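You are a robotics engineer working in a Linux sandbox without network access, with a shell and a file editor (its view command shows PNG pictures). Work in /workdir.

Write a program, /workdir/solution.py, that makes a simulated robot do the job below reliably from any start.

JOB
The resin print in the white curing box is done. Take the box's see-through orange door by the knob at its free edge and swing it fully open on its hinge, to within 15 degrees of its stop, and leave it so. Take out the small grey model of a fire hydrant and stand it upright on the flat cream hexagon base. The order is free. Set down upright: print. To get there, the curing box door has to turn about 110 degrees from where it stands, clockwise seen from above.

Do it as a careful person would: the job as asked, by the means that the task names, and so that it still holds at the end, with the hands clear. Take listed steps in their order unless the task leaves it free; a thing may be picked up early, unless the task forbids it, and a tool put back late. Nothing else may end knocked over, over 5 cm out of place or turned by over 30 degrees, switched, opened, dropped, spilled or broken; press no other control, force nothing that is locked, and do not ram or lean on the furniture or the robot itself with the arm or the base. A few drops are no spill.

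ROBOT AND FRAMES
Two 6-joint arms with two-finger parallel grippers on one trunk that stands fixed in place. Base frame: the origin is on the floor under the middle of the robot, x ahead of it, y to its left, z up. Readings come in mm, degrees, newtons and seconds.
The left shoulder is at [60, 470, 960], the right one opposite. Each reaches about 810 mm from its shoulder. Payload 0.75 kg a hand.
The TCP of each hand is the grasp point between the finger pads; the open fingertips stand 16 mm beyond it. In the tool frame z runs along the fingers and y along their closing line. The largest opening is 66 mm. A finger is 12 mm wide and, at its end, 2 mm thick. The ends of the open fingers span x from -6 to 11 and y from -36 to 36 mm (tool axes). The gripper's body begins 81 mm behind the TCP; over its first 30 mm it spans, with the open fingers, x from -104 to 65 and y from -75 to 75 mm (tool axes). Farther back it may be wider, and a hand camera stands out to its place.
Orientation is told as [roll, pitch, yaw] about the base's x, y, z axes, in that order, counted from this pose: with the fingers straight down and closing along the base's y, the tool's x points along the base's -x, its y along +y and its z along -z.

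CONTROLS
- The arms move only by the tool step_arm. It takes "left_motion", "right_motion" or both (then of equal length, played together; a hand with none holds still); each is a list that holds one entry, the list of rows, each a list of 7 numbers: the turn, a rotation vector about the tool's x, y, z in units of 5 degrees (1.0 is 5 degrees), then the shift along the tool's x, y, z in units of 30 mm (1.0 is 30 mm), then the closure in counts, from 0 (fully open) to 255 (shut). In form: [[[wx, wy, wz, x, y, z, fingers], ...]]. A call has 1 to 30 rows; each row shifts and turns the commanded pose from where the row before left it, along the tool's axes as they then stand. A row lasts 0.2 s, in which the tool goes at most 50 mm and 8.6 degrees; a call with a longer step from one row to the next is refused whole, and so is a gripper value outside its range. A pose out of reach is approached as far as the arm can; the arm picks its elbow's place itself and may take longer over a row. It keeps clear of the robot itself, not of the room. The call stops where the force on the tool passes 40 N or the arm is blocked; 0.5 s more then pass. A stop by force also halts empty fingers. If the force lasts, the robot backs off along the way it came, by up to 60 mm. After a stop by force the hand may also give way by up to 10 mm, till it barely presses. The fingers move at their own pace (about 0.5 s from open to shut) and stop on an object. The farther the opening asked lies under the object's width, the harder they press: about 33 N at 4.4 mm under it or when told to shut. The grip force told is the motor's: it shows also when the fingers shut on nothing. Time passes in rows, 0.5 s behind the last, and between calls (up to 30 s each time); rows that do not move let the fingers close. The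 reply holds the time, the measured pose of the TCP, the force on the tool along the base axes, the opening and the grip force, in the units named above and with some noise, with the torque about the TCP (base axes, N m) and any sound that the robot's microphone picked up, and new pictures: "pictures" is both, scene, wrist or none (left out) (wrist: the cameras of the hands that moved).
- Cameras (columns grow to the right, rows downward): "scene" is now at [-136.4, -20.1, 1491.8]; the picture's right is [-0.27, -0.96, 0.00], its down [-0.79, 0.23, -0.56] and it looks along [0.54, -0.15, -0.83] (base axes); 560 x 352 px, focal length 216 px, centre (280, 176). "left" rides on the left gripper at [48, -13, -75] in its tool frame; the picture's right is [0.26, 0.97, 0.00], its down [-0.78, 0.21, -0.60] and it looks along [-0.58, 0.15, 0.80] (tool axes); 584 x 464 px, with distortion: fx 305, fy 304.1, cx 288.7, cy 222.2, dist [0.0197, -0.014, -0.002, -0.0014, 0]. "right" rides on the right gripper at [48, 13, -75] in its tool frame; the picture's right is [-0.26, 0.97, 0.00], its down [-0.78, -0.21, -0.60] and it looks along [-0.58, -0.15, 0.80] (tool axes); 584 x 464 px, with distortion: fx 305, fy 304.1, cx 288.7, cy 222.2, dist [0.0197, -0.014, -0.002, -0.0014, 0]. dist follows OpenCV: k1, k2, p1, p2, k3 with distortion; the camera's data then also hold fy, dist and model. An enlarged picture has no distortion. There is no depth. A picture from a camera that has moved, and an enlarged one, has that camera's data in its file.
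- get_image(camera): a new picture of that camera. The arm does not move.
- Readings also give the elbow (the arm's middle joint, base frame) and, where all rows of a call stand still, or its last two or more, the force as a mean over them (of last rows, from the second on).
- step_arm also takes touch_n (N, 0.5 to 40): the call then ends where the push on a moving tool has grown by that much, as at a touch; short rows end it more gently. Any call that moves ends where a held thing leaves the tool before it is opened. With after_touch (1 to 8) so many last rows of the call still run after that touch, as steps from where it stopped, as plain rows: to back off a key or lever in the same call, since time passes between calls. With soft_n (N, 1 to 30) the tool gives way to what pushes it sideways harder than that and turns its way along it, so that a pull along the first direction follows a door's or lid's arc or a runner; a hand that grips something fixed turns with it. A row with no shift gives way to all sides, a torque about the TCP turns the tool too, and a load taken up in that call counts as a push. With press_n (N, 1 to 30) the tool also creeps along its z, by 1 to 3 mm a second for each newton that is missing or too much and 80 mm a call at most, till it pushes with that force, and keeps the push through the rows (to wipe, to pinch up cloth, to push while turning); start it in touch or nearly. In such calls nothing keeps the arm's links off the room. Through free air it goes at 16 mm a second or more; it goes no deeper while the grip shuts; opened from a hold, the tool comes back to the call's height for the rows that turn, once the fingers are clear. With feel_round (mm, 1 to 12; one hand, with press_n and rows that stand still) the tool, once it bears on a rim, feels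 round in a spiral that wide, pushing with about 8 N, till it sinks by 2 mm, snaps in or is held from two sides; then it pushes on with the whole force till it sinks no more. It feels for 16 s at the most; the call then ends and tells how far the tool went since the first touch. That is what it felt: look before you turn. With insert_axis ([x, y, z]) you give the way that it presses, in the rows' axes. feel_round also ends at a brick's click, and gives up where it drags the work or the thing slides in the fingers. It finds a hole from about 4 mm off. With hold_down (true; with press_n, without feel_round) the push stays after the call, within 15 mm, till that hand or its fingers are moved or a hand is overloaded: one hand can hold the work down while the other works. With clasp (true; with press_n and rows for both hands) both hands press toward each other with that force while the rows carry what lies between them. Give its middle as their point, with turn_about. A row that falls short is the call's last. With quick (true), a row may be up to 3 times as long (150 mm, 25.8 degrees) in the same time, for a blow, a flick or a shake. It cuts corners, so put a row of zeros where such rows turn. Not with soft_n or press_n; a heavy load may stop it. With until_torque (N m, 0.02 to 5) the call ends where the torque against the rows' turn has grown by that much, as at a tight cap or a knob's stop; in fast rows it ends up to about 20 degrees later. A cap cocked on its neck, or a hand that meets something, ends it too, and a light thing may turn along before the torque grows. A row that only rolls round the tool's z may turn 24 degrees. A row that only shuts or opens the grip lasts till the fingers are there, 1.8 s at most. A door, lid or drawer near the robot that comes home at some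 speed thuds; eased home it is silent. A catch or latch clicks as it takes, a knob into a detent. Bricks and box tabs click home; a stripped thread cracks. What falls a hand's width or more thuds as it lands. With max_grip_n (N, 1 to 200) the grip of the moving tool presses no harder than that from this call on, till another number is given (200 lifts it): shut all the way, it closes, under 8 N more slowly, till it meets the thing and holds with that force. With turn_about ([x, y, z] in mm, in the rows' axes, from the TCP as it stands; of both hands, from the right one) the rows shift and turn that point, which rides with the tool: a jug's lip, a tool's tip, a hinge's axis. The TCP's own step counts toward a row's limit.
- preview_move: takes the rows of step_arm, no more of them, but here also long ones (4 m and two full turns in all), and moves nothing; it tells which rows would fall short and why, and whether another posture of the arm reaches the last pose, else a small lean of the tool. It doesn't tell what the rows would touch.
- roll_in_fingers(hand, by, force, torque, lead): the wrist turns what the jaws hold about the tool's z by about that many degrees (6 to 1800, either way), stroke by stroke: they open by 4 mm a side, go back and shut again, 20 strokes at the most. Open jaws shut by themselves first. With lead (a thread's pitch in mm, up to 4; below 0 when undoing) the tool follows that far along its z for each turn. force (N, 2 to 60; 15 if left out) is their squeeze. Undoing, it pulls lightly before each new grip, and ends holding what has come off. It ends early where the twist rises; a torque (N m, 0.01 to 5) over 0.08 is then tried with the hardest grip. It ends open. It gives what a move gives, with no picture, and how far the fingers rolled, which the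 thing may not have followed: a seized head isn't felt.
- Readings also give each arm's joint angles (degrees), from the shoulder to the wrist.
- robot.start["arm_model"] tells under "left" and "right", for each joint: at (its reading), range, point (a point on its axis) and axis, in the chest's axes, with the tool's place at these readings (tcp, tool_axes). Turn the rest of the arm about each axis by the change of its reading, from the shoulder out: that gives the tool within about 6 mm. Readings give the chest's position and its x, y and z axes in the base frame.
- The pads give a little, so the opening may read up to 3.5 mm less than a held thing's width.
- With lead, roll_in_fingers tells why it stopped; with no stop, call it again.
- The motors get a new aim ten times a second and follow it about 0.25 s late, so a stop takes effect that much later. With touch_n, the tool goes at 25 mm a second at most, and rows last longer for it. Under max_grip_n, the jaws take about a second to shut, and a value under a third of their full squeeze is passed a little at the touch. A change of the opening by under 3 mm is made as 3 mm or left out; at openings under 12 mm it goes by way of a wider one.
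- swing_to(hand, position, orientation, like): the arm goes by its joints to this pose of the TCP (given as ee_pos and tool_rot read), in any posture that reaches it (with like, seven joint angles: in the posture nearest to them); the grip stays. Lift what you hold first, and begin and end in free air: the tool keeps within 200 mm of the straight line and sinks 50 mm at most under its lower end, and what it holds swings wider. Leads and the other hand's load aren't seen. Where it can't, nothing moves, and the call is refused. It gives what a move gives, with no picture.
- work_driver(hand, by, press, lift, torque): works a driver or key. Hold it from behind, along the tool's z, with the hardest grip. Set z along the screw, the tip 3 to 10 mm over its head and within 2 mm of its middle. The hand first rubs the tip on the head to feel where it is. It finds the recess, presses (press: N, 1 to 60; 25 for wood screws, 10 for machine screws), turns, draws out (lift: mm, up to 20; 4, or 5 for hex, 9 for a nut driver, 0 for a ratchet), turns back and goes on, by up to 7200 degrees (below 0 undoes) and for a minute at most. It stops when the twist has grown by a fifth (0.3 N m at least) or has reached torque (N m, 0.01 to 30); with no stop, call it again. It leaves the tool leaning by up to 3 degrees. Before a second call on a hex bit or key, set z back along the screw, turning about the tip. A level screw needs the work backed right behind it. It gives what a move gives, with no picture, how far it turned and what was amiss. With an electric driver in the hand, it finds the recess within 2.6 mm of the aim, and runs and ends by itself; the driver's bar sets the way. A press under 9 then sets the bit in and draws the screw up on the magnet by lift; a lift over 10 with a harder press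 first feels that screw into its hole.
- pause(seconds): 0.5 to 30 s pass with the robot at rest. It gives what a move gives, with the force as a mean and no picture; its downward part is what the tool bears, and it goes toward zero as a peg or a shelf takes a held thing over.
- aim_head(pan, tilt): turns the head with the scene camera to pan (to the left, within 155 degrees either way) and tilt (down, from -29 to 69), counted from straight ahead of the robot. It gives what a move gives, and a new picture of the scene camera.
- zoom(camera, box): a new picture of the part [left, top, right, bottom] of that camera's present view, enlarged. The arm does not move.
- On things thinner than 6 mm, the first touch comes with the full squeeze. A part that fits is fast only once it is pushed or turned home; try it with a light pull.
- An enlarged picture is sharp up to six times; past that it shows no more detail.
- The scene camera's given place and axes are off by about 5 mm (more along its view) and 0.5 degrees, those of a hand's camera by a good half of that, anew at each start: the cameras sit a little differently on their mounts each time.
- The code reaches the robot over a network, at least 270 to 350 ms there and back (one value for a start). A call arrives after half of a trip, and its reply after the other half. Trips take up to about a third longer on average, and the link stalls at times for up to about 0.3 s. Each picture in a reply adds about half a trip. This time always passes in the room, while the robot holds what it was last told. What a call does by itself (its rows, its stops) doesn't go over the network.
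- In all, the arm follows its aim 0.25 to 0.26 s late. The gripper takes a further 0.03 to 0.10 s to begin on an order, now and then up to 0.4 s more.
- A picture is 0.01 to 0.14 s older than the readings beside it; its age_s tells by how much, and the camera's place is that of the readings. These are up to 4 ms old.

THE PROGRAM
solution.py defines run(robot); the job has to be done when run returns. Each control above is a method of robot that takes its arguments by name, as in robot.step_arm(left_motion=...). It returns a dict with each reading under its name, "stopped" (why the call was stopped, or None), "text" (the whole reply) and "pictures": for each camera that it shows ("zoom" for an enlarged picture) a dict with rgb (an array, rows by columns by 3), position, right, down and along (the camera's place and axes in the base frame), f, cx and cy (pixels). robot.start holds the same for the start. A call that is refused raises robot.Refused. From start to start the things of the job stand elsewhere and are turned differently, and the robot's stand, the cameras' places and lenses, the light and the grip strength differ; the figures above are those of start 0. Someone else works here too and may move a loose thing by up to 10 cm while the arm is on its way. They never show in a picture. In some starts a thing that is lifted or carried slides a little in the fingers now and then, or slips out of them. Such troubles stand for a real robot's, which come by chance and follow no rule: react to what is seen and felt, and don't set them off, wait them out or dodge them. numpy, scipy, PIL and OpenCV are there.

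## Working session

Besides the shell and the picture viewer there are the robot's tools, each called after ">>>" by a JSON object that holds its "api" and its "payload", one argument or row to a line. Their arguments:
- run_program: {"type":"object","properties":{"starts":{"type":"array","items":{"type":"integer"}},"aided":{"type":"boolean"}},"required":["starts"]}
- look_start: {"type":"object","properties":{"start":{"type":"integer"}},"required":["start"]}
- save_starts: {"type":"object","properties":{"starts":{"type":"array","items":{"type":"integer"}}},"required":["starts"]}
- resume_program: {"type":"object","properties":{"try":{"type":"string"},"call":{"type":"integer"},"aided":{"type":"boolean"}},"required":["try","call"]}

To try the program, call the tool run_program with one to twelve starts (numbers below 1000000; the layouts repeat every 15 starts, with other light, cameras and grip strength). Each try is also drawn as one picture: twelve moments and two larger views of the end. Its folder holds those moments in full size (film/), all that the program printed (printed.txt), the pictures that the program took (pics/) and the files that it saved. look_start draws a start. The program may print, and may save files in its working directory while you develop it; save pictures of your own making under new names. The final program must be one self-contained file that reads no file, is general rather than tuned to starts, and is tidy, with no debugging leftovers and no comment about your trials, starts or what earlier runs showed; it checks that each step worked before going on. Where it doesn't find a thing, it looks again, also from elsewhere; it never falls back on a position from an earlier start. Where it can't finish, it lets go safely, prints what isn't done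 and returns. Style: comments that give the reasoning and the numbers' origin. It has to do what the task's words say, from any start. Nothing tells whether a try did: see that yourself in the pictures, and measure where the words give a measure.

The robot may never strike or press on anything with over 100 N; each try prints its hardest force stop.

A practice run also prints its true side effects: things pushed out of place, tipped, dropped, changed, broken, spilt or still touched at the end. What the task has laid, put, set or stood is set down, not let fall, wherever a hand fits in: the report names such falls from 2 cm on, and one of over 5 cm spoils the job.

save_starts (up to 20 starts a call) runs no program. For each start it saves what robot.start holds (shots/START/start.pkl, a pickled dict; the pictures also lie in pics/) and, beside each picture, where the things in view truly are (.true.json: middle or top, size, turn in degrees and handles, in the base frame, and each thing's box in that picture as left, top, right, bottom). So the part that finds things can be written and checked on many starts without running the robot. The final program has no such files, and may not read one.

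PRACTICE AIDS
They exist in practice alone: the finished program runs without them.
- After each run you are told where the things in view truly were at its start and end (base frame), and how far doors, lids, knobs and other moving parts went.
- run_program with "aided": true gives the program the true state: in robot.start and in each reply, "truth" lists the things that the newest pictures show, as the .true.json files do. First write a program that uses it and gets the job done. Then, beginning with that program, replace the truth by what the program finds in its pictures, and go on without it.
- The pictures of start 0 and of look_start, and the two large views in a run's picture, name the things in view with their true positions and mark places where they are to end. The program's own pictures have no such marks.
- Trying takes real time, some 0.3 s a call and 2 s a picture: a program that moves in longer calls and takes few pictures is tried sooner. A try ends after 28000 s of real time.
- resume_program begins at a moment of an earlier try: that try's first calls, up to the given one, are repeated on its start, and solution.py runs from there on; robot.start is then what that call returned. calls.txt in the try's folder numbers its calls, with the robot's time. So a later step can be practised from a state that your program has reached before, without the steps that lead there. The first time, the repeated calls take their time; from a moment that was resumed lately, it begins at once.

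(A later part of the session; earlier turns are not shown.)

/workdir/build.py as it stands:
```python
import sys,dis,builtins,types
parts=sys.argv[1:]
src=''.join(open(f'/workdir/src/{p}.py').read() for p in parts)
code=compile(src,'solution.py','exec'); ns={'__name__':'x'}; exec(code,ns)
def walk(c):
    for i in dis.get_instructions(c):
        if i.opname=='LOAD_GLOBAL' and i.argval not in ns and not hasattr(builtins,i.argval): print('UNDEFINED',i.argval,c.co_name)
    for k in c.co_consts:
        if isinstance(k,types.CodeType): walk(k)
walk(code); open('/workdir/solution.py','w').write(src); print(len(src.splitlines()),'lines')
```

View /workdir/tmp/m.png

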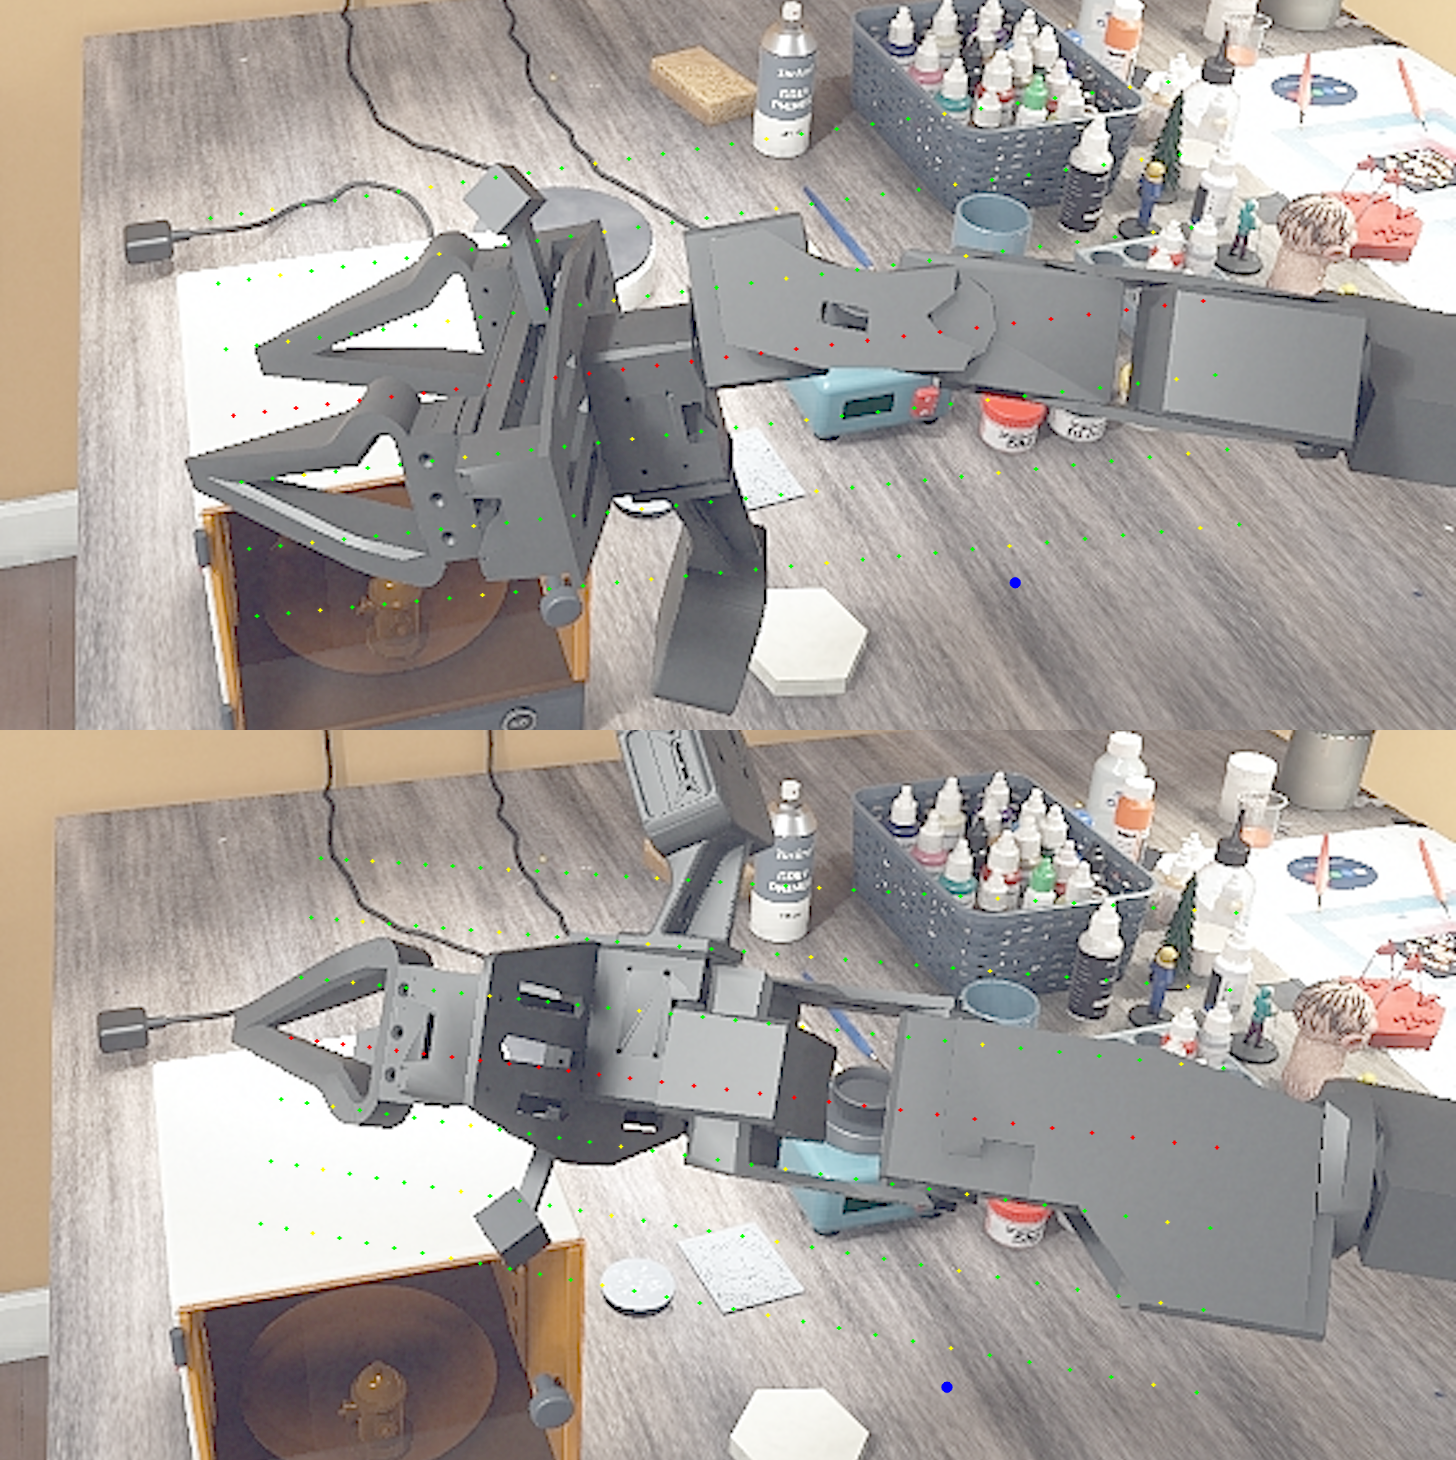

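```bash
cd /workdir; cat b.sh; wc -l src/*; cat src/a_head* src/b_things* src/c_kin*
```

```text
cd /workdir; python build.py a_head b_things c_kin d_plan e_vis f_find g_arm h_job "$@"
   70 src/a_head.py
   31 src/b_things.py
  160 src/c_kin.py
  144 src/d_plan.py
   58 src/dev.py
  177 src/e_vis.py
  105 src/f_find.py
  117 src/g_arm.py
  246 src/h_job.py
   57 src/x1.py
   21 src/x2.py
   12 src/x3.py
   14 src/x4.py
 1212 total
"""Open the curing box by its knob and stand the hydrant print on the hexagon base.

The head camera finds the things and checks each result; it is good to about 1 cm. The hands lie
up to 2 cm from where they are read, so every grasp and the setting down are aimed by the hand's
own camera. All things are found by fitting the outline of their known shape to a picture.
Lengths are in mm, angles in degrees, forces in N.
"""
import itertools
from collections import namedtuple

import cv2
import numpy as np
from scipy.ndimage import map_coordinates
from scipy.spatial.transform import Rotation

X, Y, Z = np.eye(3)


class Trouble(Exception):
    """A step did not work."""


def turn(axis, degrees):
    """Rotation matrix about a unit axis."""
    x, y, z = axis
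    k = np.array([[0, -z, y], [z, 0, -x], [-y, x, 0]])
    a = np.radians(degrees)
    return np.eye(3) + np.sin(a) * k + (1 - np.cos(a)) * k @ k


def turn_by(vector):
    return Rotation.from_rotvec(vector, degrees=True).as_matrix()


def turn_of(matrix):
    return Rotation.from_matrix(matrix).as_rotvec(degrees=True)


def wrap(degrees):
    return (degrees + 180) % 360 - 180


def bearing(vector):
    return np.degrees(np.arctan2(vector[1], vector[0]))


def length(vector):
    return np.linalg.norm(vector, axis=-1)


# A rigid placement: origin, and axes as columns.
class Pose(namedtuple("Pose", "at axes")):
    def to_world(self, points):
        return self.at + np.asarray(points) @ self.axes.T

    def to_local(self, points):
        return (np.asarray(points) - self.at) @ self.axes

    def shifted(self, by):
        return Pose(self.at + by, self.axes)

    def backed(self, by):
        return self.shifted(-by * self.axes[:, 2])

    def times(self, local):
        return Pose(self.to_world(local.at), self.axes @ local.axes)

    def inverse(self):
        return Pose(-self.at @ self.axes, self.axes.T)


# ---------------------------------------------------------------------------------------------
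# The things' shapes, measured in enlarged pictures.
# The box's frame stands on the table under its middle; x points in through the door, y to the
# hinge's side. The door's frame has the same axes when shut and stands on the hinge's line.
# ---------------------------------------------------------------------------------------------
BOX_HALF, BOX_HEIGHT = 100.0, 235.0
FLOOR, CEILING, PLATE = 57.0, 228.0, 63.0  # heights of the chamber's floor, roof and turntable
PLATE_RADIUS = 75.0
HINGE = np.array([-104.0, 99.0, 0.0])
KNOB = np.array([-22.0, -177.0, 145.0])  # middle of the knob's head, door frame
DOOR_STOP = 110.0
# Blocks as (x from, x to, y from, y to, z from, z to).
BOX_BLOCKS = np.array([
    (-101, 100, -100, 100, 0, FLOOR), (-100, 100, -100, 100, CEILING, BOX_HEIGHT),
    (-98, 100, -99, -92, 0, BOX_HEIGHT), (-98, 100, 92, 99, 0, BOX_HEIGHT),
    (92, 100, -100, 100, 0, BOX_HEIGHT), (-72, 72, -60, 60, 0, PLATE),
    (-99, -84, -92, -79, 102, 130),  # the catch
    (-104, -100, -72, -48, 21, 45)])  # the start key
DOOR_BLOCKS = np.array([(-2, 2, -205, 0, FLOOR, BOX_HEIGHT), (-27, 0, -188, -166, 134, 156)])
BASE_HEIGHT, BASE_RADIUS = 14.0, 42.0  # the hexagon; its frame stands on the table too
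# The print's frame stands in the middle of its foot. (radius, height) of foot, barrel, flange,
# dome and nut; three nozzles stand out to a radius of 22 at a height of 27.
PRINT_RADIUS = 18.0
PRINT_PROFILES = ([(18, 0), (18, 3.5)], [(12.2, 3.5), (12.2, 37)], [(15, 37), (15, 40)],
                  [(12, 40), (10.6, 46.5), (8, 50), (3, 52)], [(3, 52), (3, 57)])


def door_pose(box, angle):
    return box.times(Pose(HINGE, turn(Z, -angle)))


# ---------------------------------------------------------------------------------------------
# The arm's kinematics, from robot.start["arm_model"]. Joints: waist, shoulder, elbow, forearm
# roll, wrist pitch, wrist roll, all counted as on the right arm.
# ---------------------------------------------------------------------------------------------
SHOULDER = {"left": np.array([60.0, 470.0, 960.0]), "right": np.array([60.0, -470.0, 960.0])}
JOINT_SIGNS = {"left": np.array([-1, 1, 1, -1, 1, -1]), "right": np.ones(6)}
UPPER_ARM, UPPER_ARM_LEAN, FOREARM, HAND = 305.85, 11.23, 300.0, 199.7
FINGERS_AHEAD = np.array([[0.0, 0, 1], [0, 1, 0], [-1, 0, 0]])  # tool axes, pointing along x
FINGERS_DOWN = np.diag([-1.0, 1, -1])  # tool axes at a reading of [0, 0, 0]
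# Plans keep 6 to 10 degrees inside the joints' ranges, which leaves room to correct by sight. The
# elbow stays well bent: on a stretched arm friction alone reads nearly as a 40 N force stop.
JOINTS_LOW = np.array([-100, -95, 38, -165, -96, -165])
JOINTS_HIGH = np.array([100, 64, 168, 165, 117, 165])
WRIST_BEND = 6  # a straighter wrist has to spin its forearm for small turns of the hand
TRAVEL_HEIGHT = 1270  # a wrist this high keeps the hand, 216 mm long, over a box on a table


def hand_axes(heading, tilt, roll=0.0):
    """Fingers point along heading and tilt down; at roll 0 the hand's camera is underneath."""
    return turn(Z, heading) @ turn(Y, tilt) @ FINGERS_AHEAD @ turn(Z, roll)


def forward(side, q):
    """The tool's pose, the wrist and the elbow."""
    plane = turn(Z, q[0])
    elbow = SHOULDER[side] + plane @ turn(Y, q[1] + UPPER_ARM_LEAN) @ Z * UPPER_ARM
    forearm = plane @ turn(Y, q[1] + q[2] - 90)
    wrist = elbow + forearm[:, 0] * FOREARM
    axes = forearm @ turn(X, q[3]) @ turn(Y, q[4]) @ turn(X, q[5]) @ FINGERS_AHEAD
    return Pose(wrist + axes[:, 2] * HAND, axes), wrist, elbow


def arm_joints(side, wrist):
    """Waist, shoulder and elbow for a place of the wrist; out of reach, the arm is stretched."""
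    w = wrist - SHOULDER[side]
    d = length(w)
    rise = np.degrees(np.arcsin(w[2] / d))
    upper, fore = (np.degrees(np.arccos(np.clip((a * a + d * d - b * b) / (2 * a * d), -1, 1)))
                   for a, b in ((UPPER_ARM, FOREARM), (FOREARM, UPPER_ARM)))
    return np.array([bearing(w), 90 - rise - upper - UPPER_ARM_LEAN, upper + fore + UPPER_ARM_LEAN])


def postures(side, pose):
    """The two sets of joints for a pose: with the wrist bent one way and the other."""
    arm = arm_joints(side, pose.at - pose.axes[:, 2] * HAND)
    m = (turn(Z, arm[0]) @ turn(Y, arm[1] + arm[2] - 90)).T @ pose.axes @ FINGERS_AHEAD.T
    a, b, c = np.degrees([np.arctan2(m[1, 0], -m[2, 0]), np.arccos(np.clip(m[0, 0], -1, 1)),
                          np.arctan2(m[0, 1], m[0, 2])])
    return np.r_[arm, a, b, c], np.r_[arm, wrap(a + 180), -b, wrap(c + 180)]


def joint_path(side, poses, q):
    """Joints along the poses, going on from q without a jump: the rolls may leave their range."""
    path = []
    for pose in poses:
        q = q + min((wrap(other - q) for other in postures(side, pose)), key=length)
        path.append(q)
    return path


def line(a, b, step=10.0):
    """Poses on the straight way from a to b, without a; a degree counts as 5.5 mm."""
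    spin = turn_of(a.axes.T @ b.axes)
    n = int(max(length(b.at - a.at), 5.5 * length(spin)) / step) + 1
    return [Pose(a.at + (b.at - a.at) * k / n, a.axes @ turn_by(spin * k / n))
            for k in range(1, n + 1)]


def joint_line(a, b, step=2.5):
    return list(np.linspace(a, b, int(np.abs(b - a).max() / step) + 2)[1:])


def raised(side, q):
    """The same joints with the wrist lifted to travel height, drawn in as far as that needs."""
    out = forward(side, q)[1] - SHOULDER[side]
    out[:2] *= min(1.0, 450 / length(out[:2]))
    out[2] = TRAVEL_HEIGHT - SHOULDER[side][2]
    return np.r_[arm_joints(side, SHOULDER[side] + out), q[3:]]


def parked(side, q):
    """The same wrist joints with the arm drawn in before its shoulder, out of the head's view."""
    wrist = np.array([280.0, SHOULDER[side][1], TRAVEL_HEIGHT])
    return np.r_[arm_joints(side, wrist), q[3:]]


def joint_room(path):
    """Degrees left to the nearest planning limit along a path."""
    q = np.array(path)
    return min((q - JOINTS_LOW).min(), (JOINTS_HIGH - q).min(), np.abs(q[:, 4]).min() - WRIST_BEND)


# ---------------------------------------------------------------------------------------------
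# Clearance between the arm and the things.
# ---------------------------------------------------------------------------------------------
def block_points(block, spacing=10.0):
    """Points on the faces of a block."""
    ends = np.reshape(block, (3, 2))
    sides = [np.linspace(a, b, int(np.ceil((b - a) / spacing)) + 1) for a, b in ends]
    points = np.array(list(itertools.product(*sides)))
    return points[(points[..., None] == ends).any((1, 2))]


# The open hand in the tool's frame, measured in side views of it. The fingers' ends are kept
# apart, as they have to come close to what they take.
HAND_POINTS = np.concatenate([block_points(block) for block in (
    (-27, 27, 38, 62, -72, -42), (-27, 27, -62, -38, -72, -42),  # roots of the fingers
    (-17, 17, 35, 48, -42, -20), (-17, 17, -48, -35, -42, -20),  # their middles
    (-20, 20, -75, 75, -96, -72),  # rail
    (20, 65, -25, 25, -92, -68),  # hand camera
    (-36, 27, -28, 28, -215, -96),  # motor and wrist
    (-85, -36, -22, 22, -134, -104), (-108, -85, -22, 22, -120, -94))])  # mount on the far side
FINGER_ENDS = np.concatenate([block_points((-6, 11, y, y, -10, 16)) for y in (-36, 36)])
FOREARM_RADIUS = 45.0
PLATFORM = np.array([(-400, 180, -700, 700, 0, 835)])  # the slab that the arms stand on
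ORIGIN = Pose(np.zeros(3), np.eye(3))


def obstacles(box, angle):
    """(frame, blocks) of all that the arm could meet, with the door at that angle."""
    table = np.array([(-2000, 2000, -2000, 2000, -50, 0)])
    return [(ORIGIN, PLATFORM), (box, table), (box, BOX_BLOCKS), (door_pose(box, angle), DOOR_BLOCKS)]


def distance(points, things):
    """From the nearest of the points to the nearest block; 0 inside one."""
    nearest = np.inf
    for frame, blocks in things:
        p = frame.to_local(points)[:, None]
        outside = np.maximum(np.maximum(blocks[:, 0::2] - p, p - blocks[:, 1::2]), 0)
        nearest = min(nearest, length(outside).min())
    return nearest


def clearance(side, path, things, with_ends=True):
    limbs = [forward(side, q) for q in path]
    points = np.r_[HAND_POINTS, FINGER_ENDS] if with_ends else HAND_POINTS
    hand = np.concatenate([tool.to_world(points) for tool, _, _ in limbs])
    forearm = np.concatenate([np.linspace(wrist, elbow, 10) for _, wrist, elbow in limbs])
    return min(distance(hand, things), distance(forearm, things) - FOREARM_RADIUS)


def way_up(side, q):
    """Sparse joints from q to the parked posture, for checking the way that Arm.park takes."""
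    high = raised(side, q)
    return joint_line(q, high) + joint_line(high, parked(side, q), 8)


def way_clear(side, q, things):
    """The shortest retreat from q after which the way up is free, else the one with most room."""
    tool, options = forward(side, q)[0], []
    for back, up in ((0, 0), (50, 0), (100, 0), (50, 100), (100, 100), (150, 0), (150, 100)):
        path = joint_path(side, line(tool, tool.backed(back).shifted(up * Z), 20), q)
        if joint_room(path) > min(joint_room([q]), 0) - 5:
            options.append((clearance(side, path[3:] + way_up(side, path[-1]), things), path))
            if options[-1][0] > 25:
                break
    return max(options, key=lambda option: option[0])[1]
```

```bash
cd /workdir; cat src/d_plan* src/g_arm*
```

```text
# ---------------------------------------------------------------------------------------------
# Planning the door's swing.
# ---------------------------------------------------------------------------------------------
KNOB_STANDOFF = 70.0  # the open fingers come down this far from the knob, and leave so too
Swing = namedtuple("Swing", "side tilt twist goal joints")


def knob_grip(box, angle, tilt, twist):
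    """The tool on the knob's head. Its fingers lean by tilt from the knob's axis, and twist turns
    that lean round the axis, so the pads always lie flat on the head's rim."""
    return door_pose(box, angle).times(Pose(KNOB, turn(X, twist) @ hand_axes(0, tilt)))


def plan_swing(box, start, goal):
    """The hand and grip with the most room to take the door from start to goal, or None."""
    angles = np.linspace(start, goal, int(abs(goal - start) / 6) + 2)
    options = []
    for side, tilt, twist in itertools.product(SHOULDER, (30, 40, 50), range(-90, 91, 15)):
        arc = [knob_grip(box, angle, tilt, twist) for angle in angles]
        way = [arc[0].backed(KNOB_STANDOFF)] + arc + [arc[-1].backed(KNOB_STANDOFF)]
        for q in postures(side, way[0]):
            path = joint_path(side, way, q)
            options.append((joint_room(path), Swing(side, tilt, twist, goal, q), path))
    best, best_room = None, 0.0
    for room, swing, path in sorted(options, key=lambda option: -option[0]):
        if room <= best_room:
            break
        # Holding the knob, the hand keeps its distance from the door; elsewhere it needs room
        # for the 2 cm that it may be off.
        held = min(clearance(swing.side, [q], obstacles(box, angle)[:3], False)
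                   for q, angle in zip(path[1:], angles))
        free = min(clearance(swing.side, [q] + way_up(swing.side, q), obstacles(box, angle))
                   for q, angle in ((path[0], start), (path[-1], goal)))
        room = min(room, held - 12, free - 25)
        if room > best_room:
            best, best_room = swing, room
    return best



# ---------------------------------------------------------------------------------------------
# Planning the print's way. The hand goes in with its camera on top: the other way up it is too
# tall for the chamber. Headings count from the box's x.
# ---------------------------------------------------------------------------------------------
TAKER = "right"  # the door swings to the left, so the way in is from the right
LIFT = 9.0  # the print's foot goes out this high over the turntable
CARRY = 24.0  # and travels this high over the base's top
SETTING_TILT = 36.0  # at this tilt the mount under the hand stays 2 cm over the table
OUTSIDE = -150.0  # with the TCP at this x of the box, fingers and print are clear of its front
# The pads meet the print at that height, and the TCP stays short of its axis by that much.
Reach = namedtuple("Reach", "heading tilt height short")


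def print_grip(foot, reach):
    """The tool on the print, whose foot has this pose and the box's axes."""
    axes = hand_axes(reach.heading, reach.tilt, 180)
    return foot.times(Pose(reach.height * Z, axes)).backed(reach.short)


def way_out(box, grip):
    """Stations from the grip to outside: a little up, as the roof may be near; back till the
    fingers would be clear of the standing print; then out, with the hand's wide rail midway
    between the left wall and the catch."""
    inward, left, up = box.axes.T
    near = grip.shifted(LIFT * up - 30 * np.cross(up, grip.axes[:, 1]))
    middle = near.shifted(-25 * inward + (4 - box.to_local(near.backed(84).at)[1]) * left)
    outside = middle.shifted(min(OUTSIDE - box.to_local(middle.at)[0], -10) * inward)
    return [grip, grip.shifted(4 * up), near, middle, outside]


def through(stations, step):
    return stations[:1] + [pose for a, b in zip(stations, stations[1:]) for pose in line(a, b, step)]


def plan_peek(box, angle):
    """Joints for a look at the whole turntable from under the roof's edge, 10 cm outside."""
    poses = [box.times(Pose(np.array([-205.0, -10, 225]), hand_axes(heading, 28, 180)))
             for heading in (0, 8, -8, 16, -16)]
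    return max((q for pose in poses for q in postures(TAKER, pose)), key=lambda q: min(
        joint_room([q]), clearance(TAKER, [q] + way_up(TAKER, q), obstacles(box, angle)) - 25, 15))


def plan_reach(box, angle, foot):
    """The grip with the most room on the way to it, and the joints outside; None if too tight."""
    things = obstacles(box, angle)
    options = []
    for heading, tilt, (height, short) in itertools.product(
            range(-40, 41, 5), range(24, 43, 3), ((38, 0), (44, 10))):
        reach = Reach(heading, tilt, height, short)
        # Room beyond 12 mm is worth little; then a full, square grip counts, and a tilt at which
        # the print can be set down level.
        merit = -abs(heading) / 20 - short / 4 - max(SETTING_TILT - tilt, 0) / 3
        room = min(distance(print_grip(foot, reach).to_world(HAND_POINTS), things), 12)
        if room > 0:
            options.append((room + merit, merit, reach))
    best, best_score = None, -np.inf
    for bound, merit, reach in sorted(options, reverse=True):
        if bound <= best_score:
            break
        poses = through(way_out(box, print_grip(foot, reach)), 15)[::-1]
        path = max((joint_path(TAKER, poses, q) for q in postures(TAKER, poses[0])), key=joint_room)
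        if joint_room(path) > 0:
            room = min(clearance(TAKER, path, things), 12, 7 + joint_room(path))
            if room > 0 and room + merit > best_score:
                best, best_score = (reach, path[0]), room + merit
    return best


def setting_pose(base, held, heading):
    """The tool when the print, which has the pose held in it, stands in the middle of the base."""
    tool = held.inverse()
    tilt = np.degrees(np.arcsin(-tool.axes[2, 2]))
    lean = max(SETTING_TILT - tilt, 0)
    axes = base.axes @ turn(Z, heading) @ turn(Y, lean) @ turn(Z, -bearing(tool.axes[:, 2]))
    rim = PRINT_RADIUS * np.sin(np.radians(lean))  # a leaning print lands on its foot's rim
    return Pose(base.to_world((BASE_HEIGHT + rim) * Z), axes).times(tool)


def hover_pose(base, held, heading):
    """Short of the base, so that the print does not hide it from the hand's camera."""
    return setting_pose(base, held, heading).shifted(CARRY * Z - 80 * turn(Z, heading) @ X)


def plan_carry(box, angle, base, held, q):
    """(heading, joints along the way) from q to the hover pose, or None. The print sinks to
    carrying height first and stays there, so that a slip would not make it fall far."""
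    things, start = obstacles(box, angle), forward(TAKER, q)[0]
    sink = (base.at[2] + BASE_HEIGHT + CARRY - start.to_world(held.at)[2]) * Z
    best, best_score = None, 0.0
    for heading, wide in itertools.product(range(-40, 101, 5), (0, 40)):
        hover, end = hover_pose(base, held, heading), setting_pose(base, held, heading)
        away = -wide * box.axes[:, 0]
        low = Pose(start.at + sink + away, turn(Z, bearing(start.axes[:, 2]) - heading) @ hover.axes)
        way = joint_path(TAKER, through([start, low, hover.shifted(away), hover], 20)[1:], q)
        rest = joint_path(TAKER, through([hover, end.shifted(CARRY * Z), end, end.backed(60)], 40), way[-1])
        score = min(joint_room(way + rest), 15) - wide / 25 - abs(heading - bearing(start.axes[:, 2])) / 50
        if score > best_score:  # the height over the table is given; the room elsewhere is not
            upright = things[:1] + things[2:]
            room = min(clearance(TAKER, way[2::2] + rest, upright) - 12,
                       min(distance(forward(TAKER, j)[0].to_world(held.at)[None], upright) for j in way) - 35)
            if min(score, room) > best_score:
                best, best_score = (heading, way), min(score, room)
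    return best

# ---------------------------------------------------------------------------------------------
# Moving.
# ---------------------------------------------------------------------------------------------
def usual_lag(q):
    """Reading less command of each joint after rising (row 0) and after falling (row 1). The
    shoulder's friction and sag grow with the arm's reach; all were measured in free moves."""
    reach = length((forward("right", q)[1] - SHOULDER["right"])[:2])
    return np.array([[-0.2, 0.0015 * reach - 0.9, -0.15, -0.25, -0.1, -0.25],
                     [0.2, 0.0065 * reach - 0.8, 0.8, 0.25, 0.4, 0.25]])


class Arm:
    """One arm. Friction leaves each joint behind its command, on the side that it came from, by
    up to 3 degrees (3 cm at the tool). That lag is added to the commands and learnt further from
    every free move, which brings the reading to within about 3 mm."""

    def __init__(self, robot, side):
        self.robot, self.side, self.reply = robot, side, robot.start
        self.command = self.tool
        self.closure = 0
        self.extra_lag = np.zeros((2, 6))

    def reading(self, name):
        return np.array(self.reply[f"{self.side}_{name}"], float)

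    @property
    def tool(self):
        axes = Rotation.from_euler("xyz", self.reading("tool_rot"), degrees=True).as_matrix()
        return Pose(self.reading("ee_pos"), axes @ FINGERS_DOWN)

    @property
    def joints(self):
        told = np.delete(self.reading("joint angles"), 2) * JOINT_SIGNS[self.side]
        return joint_path(self.side, [self.tool], told)[0]

    @property
    def lag(self):
        lag = self.joints - joint_path(self.side, [self.command], self.joints)[0]
        limit = np.array([1.5, 4, 3, 0.7, 0.7, 0.7])
        return np.clip(lag, -limit, limit)

    def read(self):
        self.reply = self.robot.pause(seconds=0.5)

    def follow(self, path, row=25.0, free=True, **options):
        """Go through these joints in rows of at most so many mm. Free: it touches nothing."""
        q, lag, commands = self.joints, self.lag, [self.command]
        recent = np.zeros(6)
        for goal in path:
            # A joint that is to move by under 0.2 degrees gets only a part of its lag.
            share = np.minimum(np.abs(goal - q) / 0.2, 1)
            expected = usual_lag(goal) + self.extra_lag
            lag = lag + share * (np.where(goal > q, *expected) - lag)
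            commands += line(commands[-1], forward(self.side, goal - lag)[0], row)
            recent, q = 0.7 * recent + goal - q, goal
        rows = [[*(turn_of(a.axes.T @ b.axes) / 5), *(a.to_local(b.at) / 30), self.closure]
                for a, b in zip(commands, commands[1:] + commands[-1:])]
        for first in range(0, len(rows), 30):
            part = [[float(value) for value in entry] for entry in rows[first:first + 30]]
            self.reply = self.robot.step_arm(**{f"{self.side}_motion": [part]}, **options)
            self.command = commands[min(first + 30, len(commands) - 1)]
            behind = length(self.command.at - self.tool.at)
            if self.reply["stopped"] or behind > 45:  # friction and sag explain up to 3 cm
                self.command = self.tool
                raise Trouble(f"the {self.side} arm stopped: {self.reply['stopped'] or 'fell short'}")
        if free:
            self.extra_lag += 0.5 * (self.lag - expected) * [recent > 0.4, recent < -0.4]

    def move(self, *stations, step=12.0, **options):
        """Straight lines through the stations, at step mm a row."""
        poses = [self.tool]
        for station in stations:
            poses += line(poses[-1], station, step)
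        self.follow(joint_path(self.side, poses[1:], self.joints), **options)

    def settle(self, pose, within=3.0):
        """A move that is made once more if it ends too far off."""
        self.move(pose, step=8.0)
        if length(self.tool.at - pose.at) > within:
            self.move(pose, step=8.0)

    def grip(self, closure, **options):
        self.closure = closure
        rows = [[0, 0, 0, 0, 0, 0, closure]] * 2
        self.reply = self.robot.step_arm(**{f"{self.side}_motion": [rows]}, **options)
        return float(self.reading("opening"))

    def park(self, things=()):
        """Clear of the things, then up, then home."""
        path = way_clear(self.side, self.joints, things)
        high = raised(self.side, path[-1])
        self.follow(path + joint_line(path[-1], high) + joint_line(high, parked(self.side, high), 4), row=44)

    def set_out(self, q):
        """From the parked posture to q. The wrist is set first, far from everything, because
        swing_to takes a way of its own; then the arm comes down from above."""
        home, high = parked(self.side, q), raised(self.side, q)
        pose = forward(self.side, home)[0]
        angles = Rotation.from_matrix(pose.axes @ FINGERS_DOWN).as_euler("xyz", degrees=True)
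        self.reply = self.robot.swing_to(
            hand=self.side, position=pose.at.tolist(), orientation=angles.tolist(),
            like=np.insert(home * JOINT_SIGNS[self.side], 2, 0).tolist())
        self.command = pose
        if np.abs(self.joints - home).max() > 15:
            raise Trouble(f"the {self.side} arm did not take the planned posture")
        self.follow(joint_line(home, high, 4) + joint_line(high, q), row=44)


    def go(self, q, things):
        """To q the short way if that is free, else by way of the parked posture."""
        path = joint_line(self.joints, q)
        if joint_room(path) > -3 and clearance(self.side, path[::2], things) > 20:
            self.follow(path, row=30)
        else:
            self.park(things)
            self.set_out(q)
```

```bash
cd /workdir; cat src/h_job* src/dev.py
```

```text
# ---------------------------------------------------------------------------------------------
# The job.
# ---------------------------------------------------------------------------------------------
TABLE = 760.0  # a work table's usual height; the box's size in the picture then tells the true one
DOOR_AIM = DOOR_STOP - 4  # short of the stop, against which the hand would drag the loose box
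DOOR_ENOUGH = DOOR_STOP - 11  # the job allows 15 degrees, and the measure is good to about 3


class Job:
    def __init__(self, robot):
        self.robot = robot
        self.arms = {side: Arm(robot, side) for side in SHOULDER}
        self.lenses = {name: View.of(picture) for name, picture in robot.start["pictures"].items()}
        self.mounts = {side: arm.tool.inverse().times(self.lenses[side].camera)
                       for side, arm in self.arms.items()}
        self.box = self.base = None  # as the head sees them
        self.angle = None  # of the door
        self.held = None  # the print's pose in the tool's frame
        self.standing = False

    def look(self, camera, point, half_height):
        """An enlarged picture round a point. It is sharper and better exposed than a plain one."""
        lens = self.lenses[camera]
        if camera in self.arms:
            lens.camera = self.arms[camera].tool.times(self.mounts[camera])
        half = lens.size * min(half_height / max(lens.pixel_size(point), 1e-3) / lens.size[1], 0.5)
        middle = np.clip(lens.project(point), half, lens.size - half)
        window = np.round(np.r_[middle - half, middle + half]).astype(int).tolist()
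        return View.of(self.robot.zoom(camera=camera, box=window)["pictures"]["zoom"])

    def sweep(self):
        """Wide views of the table, each with its middle: straight ahead first, then to the sides."""
        for pan in (0, -30, 30, -60, 60):
            self.lenses["scene"] = View.of(self.robot.aim_head(pan=pan, tilt=44)["pictures"]["scene"])
            middle = turn(Z, pan) @ [570, -80, self.box.at[2] if self.box else TABLE]
            yield self.look("scene", middle + 70 * Z, 330), middle

    def survey(self):
        for view, middle in self.sweep():
            self.box = find_box(view, middle, 300)
            if self.box:
                return self.measure_door()
        raise Trouble("the curing box is not to be seen")

    def measure_door(self):
        for half_height in (230, 300):
            view = self.look("scene", self.box.to_world([-100, 20, 130]), half_height)
            box = refind_box(view, self.box)
            self.angle = box and find_door(view, box)
            if self.angle is not None:
                self.box, self.angle = box, max(self.angle, 0.0)
                return
        raise Trouble("the door is not to be seen")

    # --- The door ---

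    def open_door(self):
        """No one grip suits the whole arc, so the knob is taken anew about halfway."""
        for _ in range(6):
            if self.angle >= DOOR_ENOUGH:
                return
            goals = (52, 40, 30) if self.angle < 20 else (DOOR_AIM, DOOR_AIM - 4, self.angle + 25)
            swing = next(filter(None, (plan_swing(self.box, self.angle, min(goal, DOOR_AIM))
                                       for goal in goals)), None)
            if swing is None:
                raise Trouble("no hand reaches the knob")
            arm = self.arms[swing.side]
            arm.set_out(swing.joints)
            try:
                self.take_knob(arm, swing)
                self.swing_door(arm, swing)
            except Trouble as trouble:
                print(f"Door: {trouble}; taking the knob anew.")
            arm.grip(0)
            arm.move(arm.tool.backed(KNOB_STANDOFF))
            arm.park(obstacles(self.box, self.angle))
            self.measure_door()
        if self.angle < DOOR_ENOUGH:
            raise Trouble("the door does not open")

    def take_knob(self, arm, swing):
        grip = knob_grip(self.box, self.angle, swing.tilt, swing.twist)
        knob = Pose(grip.at, door_pose(self.box, self.angle).axes)
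        for back in (25, 0, 0, 0):
            knob = (find_knob(self.look(arm.side, knob.at, 55), knob, 40)
                    or find_knob(self.look(arm.side, knob.at, 90), knob, 70))
            if knob is None:
                raise Trouble("the hand does not see the knob")
            if length(knob.at - arm.tool.at) < 4:
                break
            arm.move(Pose(knob.at, grip.axes).backed(back))
        if not 14 < arm.grip(255) < 25:  # the head is 22 mm wide, and the pads give by 3.5
            raise Trouble("the fingers missed the knob")

    def swing_door(self, arm, swing):
        """Along the arc in short parts. Each starts from where the door has drawn the soft arm,
        so no strain builds up that could shift the box."""
        def grip(angle):
            return knob_grip(self.box, angle, swing.tilt, swing.twist)

        misreading = arm.tool.at - grip(self.angle).at
        for _ in range(8):
            knob = self.box.to_local(arm.tool.at - misreading) - HINGE
            self.angle = wrap(bearing(KNOB) - bearing(knob))
            left = swing.goal - self.angle
            if left < 3:
                break
            off = arm.tool.at - grip(self.angle).at
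            part = np.linspace(0, left / np.ceil(left / 20), 7)[1:]
            arc = [grip(self.angle + more).shifted(off) for more in part]
            arm.follow(joint_path(arm.side, arc, arm.joints), free=False)
            if arm.reading("opening") < 8:
                raise Trouble("the knob slipped out")

    # --- The print ---

    def find_base(self):
        for view, middle in self.sweep():
            rough = find_base(view, middle, 380, 5, 0)
            if rough:
                self.base = find_base(self.look("scene", rough.at, 90), rough.at, 30, 5, 0) or rough
                return
        raise Trouble("the hexagon base is not to be seen")

    def take_print(self):
        """Ends with the print in the fingers, outside the box; gives the box as the hand sees it."""
        arm, box = self.arms[TAKER], self.box
        for _ in range(5):
            arm.go(plan_peek(box, self.angle), obstacles(box, self.angle))
            view = self.look(TAKER, box.to_world([-10, 0, PLATE + 15]), 110)
            seen = find_chamber(view, box, 25, 5)
            foot = seen and find_print(view, Pose(seen.to_world(PLATE * Z), seen.axes), 65)
            if foot is None:
                raise Trouble("the print is not to be seen in the box")
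            box = seen
            plan = plan_reach(box, self.angle, foot)
            if plan is None:
                raise Trouble("the hand does not fit in where the print stands")
            reach, outside = plan
            arm.go(outside, obstacles(box, self.angle))
            box, done = self.reach_in(arm, box, foot, reach)
            if done:
                return box
        raise Trouble("the print could not be taken")

    def reach_in(self, arm, box, foot, reach):
        """In by short steps with a look after each, grip, and out the same way."""
        spot = box.to_local(foot.at)

        def way():
            return way_out(box, print_grip(Pose(box.to_world(spot), box.axes), reach))

        poses = [box.inverse().times(pose) for pose in through(way()[:0:-1], 45)]
        poses[-1] = box.inverse().times(way()[0])
        planned, passed = spot, []
        try:
            for pose in poses[:1] + poses[1:] + poses[-1:]:
                if passed:
                    arm.settle(box.times(pose.shifted(spot - planned)))
                passed.append(pose)
                expected = Pose(box.to_world(spot), box.axes)
                view = self.look(TAKER, expected.to_world([-15, 0, 10]), 80)
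                box = find_chamber(view, box, 8, 2) or box
                foot = find_print(view, Pose(box.to_world(spot), box.axes), 0)
                if foot:
                    spot = box.to_local(foot.at)
                elif view.shows(expected.to_world(45 * Z)):
                    raise Trouble("the print is no longer where it was")
                if length(spot - planned) > 8:
                    raise Trouble("the print has been moved")
            if not 20 < arm.grip(255) < 46:  # 24 mm across the barrel, 44 across the nozzles
                raise Trouble("the fingers missed the print")
        except Trouble as trouble:
            print(f"Print: {trouble}; backing out.")
            arm.grip(0)
            arm.move(*[box.times(pose) for pose in passed[::-1]], step=8.0)
            return box, False
        self.held = arm.tool.inverse().times(Pose(box.to_world(spot), box.axes))
        self.check_hold()
        stations = way_out(box, arm.tool)
        arm.settle(stations[1], 2.0)
        arm.move(*stations[2:], step=8.0)
        self.check_hold()
        return box, True

    def check_hold(self):
        arm = self.arms[TAKER]
        if arm.reading("opening") < 15:
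            raise Trouble("the print has slipped out")
        guess = arm.tool.times(self.held)
        seen = find_held(self.look(TAKER, guess.to_world(35 * Z), 42), guess, arm.tool.axes[:, 1])
        if seen:
            self.held = arm.tool.inverse().times(seen)

    def set_down(self, box):
        arm = self.arms[TAKER]
        base = Pose(box.to_world(self.box.to_local(self.base.at)), np.eye(3))
        for _ in range(4):
            plan = plan_carry(box, self.angle, base, self.held, arm.joints)
            if plan is None:
                raise Trouble("the hand does not reach the base")
            heading, way = plan
            arm.follow(way, row=20)
            self.check_hold()
            seen = find_base(self.look(TAKER, base.at, 130), base.at, 130, 20, 3)
            if seen is None:
                raise Trouble("the hand does not see the base")
            moved, base = length(seen.at - base.at), squared(seen)
            if moved < 35:
                break
        arm.move(setting_pose(base, self.held, heading).shifted(CARRY * Z))
        arm.settle(setting_pose(base, self.held, heading).shifted(12 * Z))
        self.check_hold()
        end = setting_pose(base, self.held, heading)
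        for depth in (2, 5, 8, 11, 14):
            arm.move(end.shifted(-depth * Z), step=4.0, free=False)
            if arm.tool.at[2] - end.at[2] + depth > 2:
                break
        self.look(TAKER, base.to_world(BASE_HEIGHT * Z), 70)
        arm.grip(0)
        self.held = None
        arm.move(arm.tool.backed(60), step=8.0)
        view = self.look(TAKER, base.to_world(30 * Z), 70)
        base = find_base(view, base.at, 25, 10, 2) or base
        foot = find_print(view, Pose(base.to_world(BASE_HEIGHT * Z), base.axes), 20)
        self.standing = bool(foot) and length(base.to_local(foot.at)[:2]) < 20
        arm.park(obstacles(box, self.angle))


def squared(base):
    """The same plane with x ahead: which corner of the hexagon points where is of no matter."""
    return Pose(base.at, base.axes @ turn(Z, -bearing(base.axes[:, 0])))


def run(robot):
    job = Job(robot)
    for arm in job.arms.values():
        arm.park()
    job.survey()
    job.open_door()
    job.find_base()
    job.set_down(job.take_print())
    job.measure_door()
    print(job.angle, job.standing)

# ======================= development only =======================
import pickle, traceback, sys, time
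np.set_printoptions(precision=1, suppress=True, linewidth=200)
LOG=[]; TRUTH={}; LAST={}; Q=[]; NC=[0]
def P(*a): OUT.write(' '.join(map(str,a))+'\n'); OUT.flush()
OUT=open('dev.txt','w')
class Rec:
    def __init__(s,robot):
        s._r=robot; s.start=robot.start; s.Refused=robot.Refused; s._note(robot.start)
    def _note(s,r):
        for o in r.get('truth',[]) or []: TRUTH[o['name']]=o
    def __getattr__(s,name):
        f=getattr(s._r,name)
        def g(**kw):
            r=f(**kw); s._note(r); NC[0]+=1
            if name=='zoom':
                LOG.append(dict(tag=sys._getframe(2).f_code.co_name,n=NC[0],cam=kw['camera'],pic=dict(r['pictures']['zoom']),truth=dict(TRUTH),now=r.get('truth'),arms=dict(LAST),calls=[]))
            elif 'time_s' in r: LAST.update({k:v for k,v in r.items() if k not in('pictures','truth','text')})
            if r.get('stopped'): P('   STOPPED',name,r['stopped'])
            for l in r['text'].splitlines():
                if name in('step_arm','swing_to','pause') and not l.startswith(('left','right','time_s','chest','head','stop')): P('   TEXT',l[:200])
            return r
        return g
_follow=Arm.follow
def follow(self,path,**kw):
    try: _follow(self,path,**kw)
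    finally:
        g=forward(self.side,path[-1])[0]
        P(f"  {self.side[0]} #{NC[0]} t={self.reply['time_s']}",self.tool.at,'err',self.tool.at-g.at,turn_of(self.tool.axes@g.axes.T),'F',np.round(self.reading('wrist_force')).astype(int),'q',np.round(self.joints).astype(int),'op',self.reading('opening'))
Arm.follow=follow
_best_of=best_of
def best_of(fits,least):
    fits=list(fits); Q[:]=sorted([round(float(f.quality),2) for f in fits])[::-1][:3]; return _best_of(fits,least)
def plain(x): return ('pose',x.at,x.axes) if isinstance(x,Pose) else x
def traced(name):
    f=globals()[name]
    def g(view,*a):
        r=f(view,*a); LOG[-1]['calls'].append((name,[plain(x) for x in a],plain(r),list(Q)))
        g0=a[0]
        if not isinstance(r,Pose): d=r
        elif isinstance(g0,Pose): d=f"{r.at} moved {r.at-g0.at} {turn_of(r.axes@g0.axes.T)}"
        else: d=f"{r.at} moved {r.at-g0} up {np.degrees(r.axes[:2,2])}"
        P(f'[{len(LOG)-1}]',name,Q,d); return r
    globals()[name]=g
for n in [n for n in list(globals()) if n.startswith(('find_','refind_'))]: traced(n)
def shown(name):
    f=globals()[name]
    def g(*a):
        t=time.process_time(); r=f(*a); P(name,str(r[0] if name=='plan_carry' and r else r)[:150],round(time.process_time()-t,1)); return r
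    globals()[name]=g
for n in [n for n in list(globals()) if n.startswith('plan_')]: shown(n)
_run=run
_print=print
def print(*a): P('PRINT',*a); _print(*a)
def run(robot):
    try: _run(Rec(robot))
    finally: pickle.dump(LOG,open('log.pkl','wb'))
```

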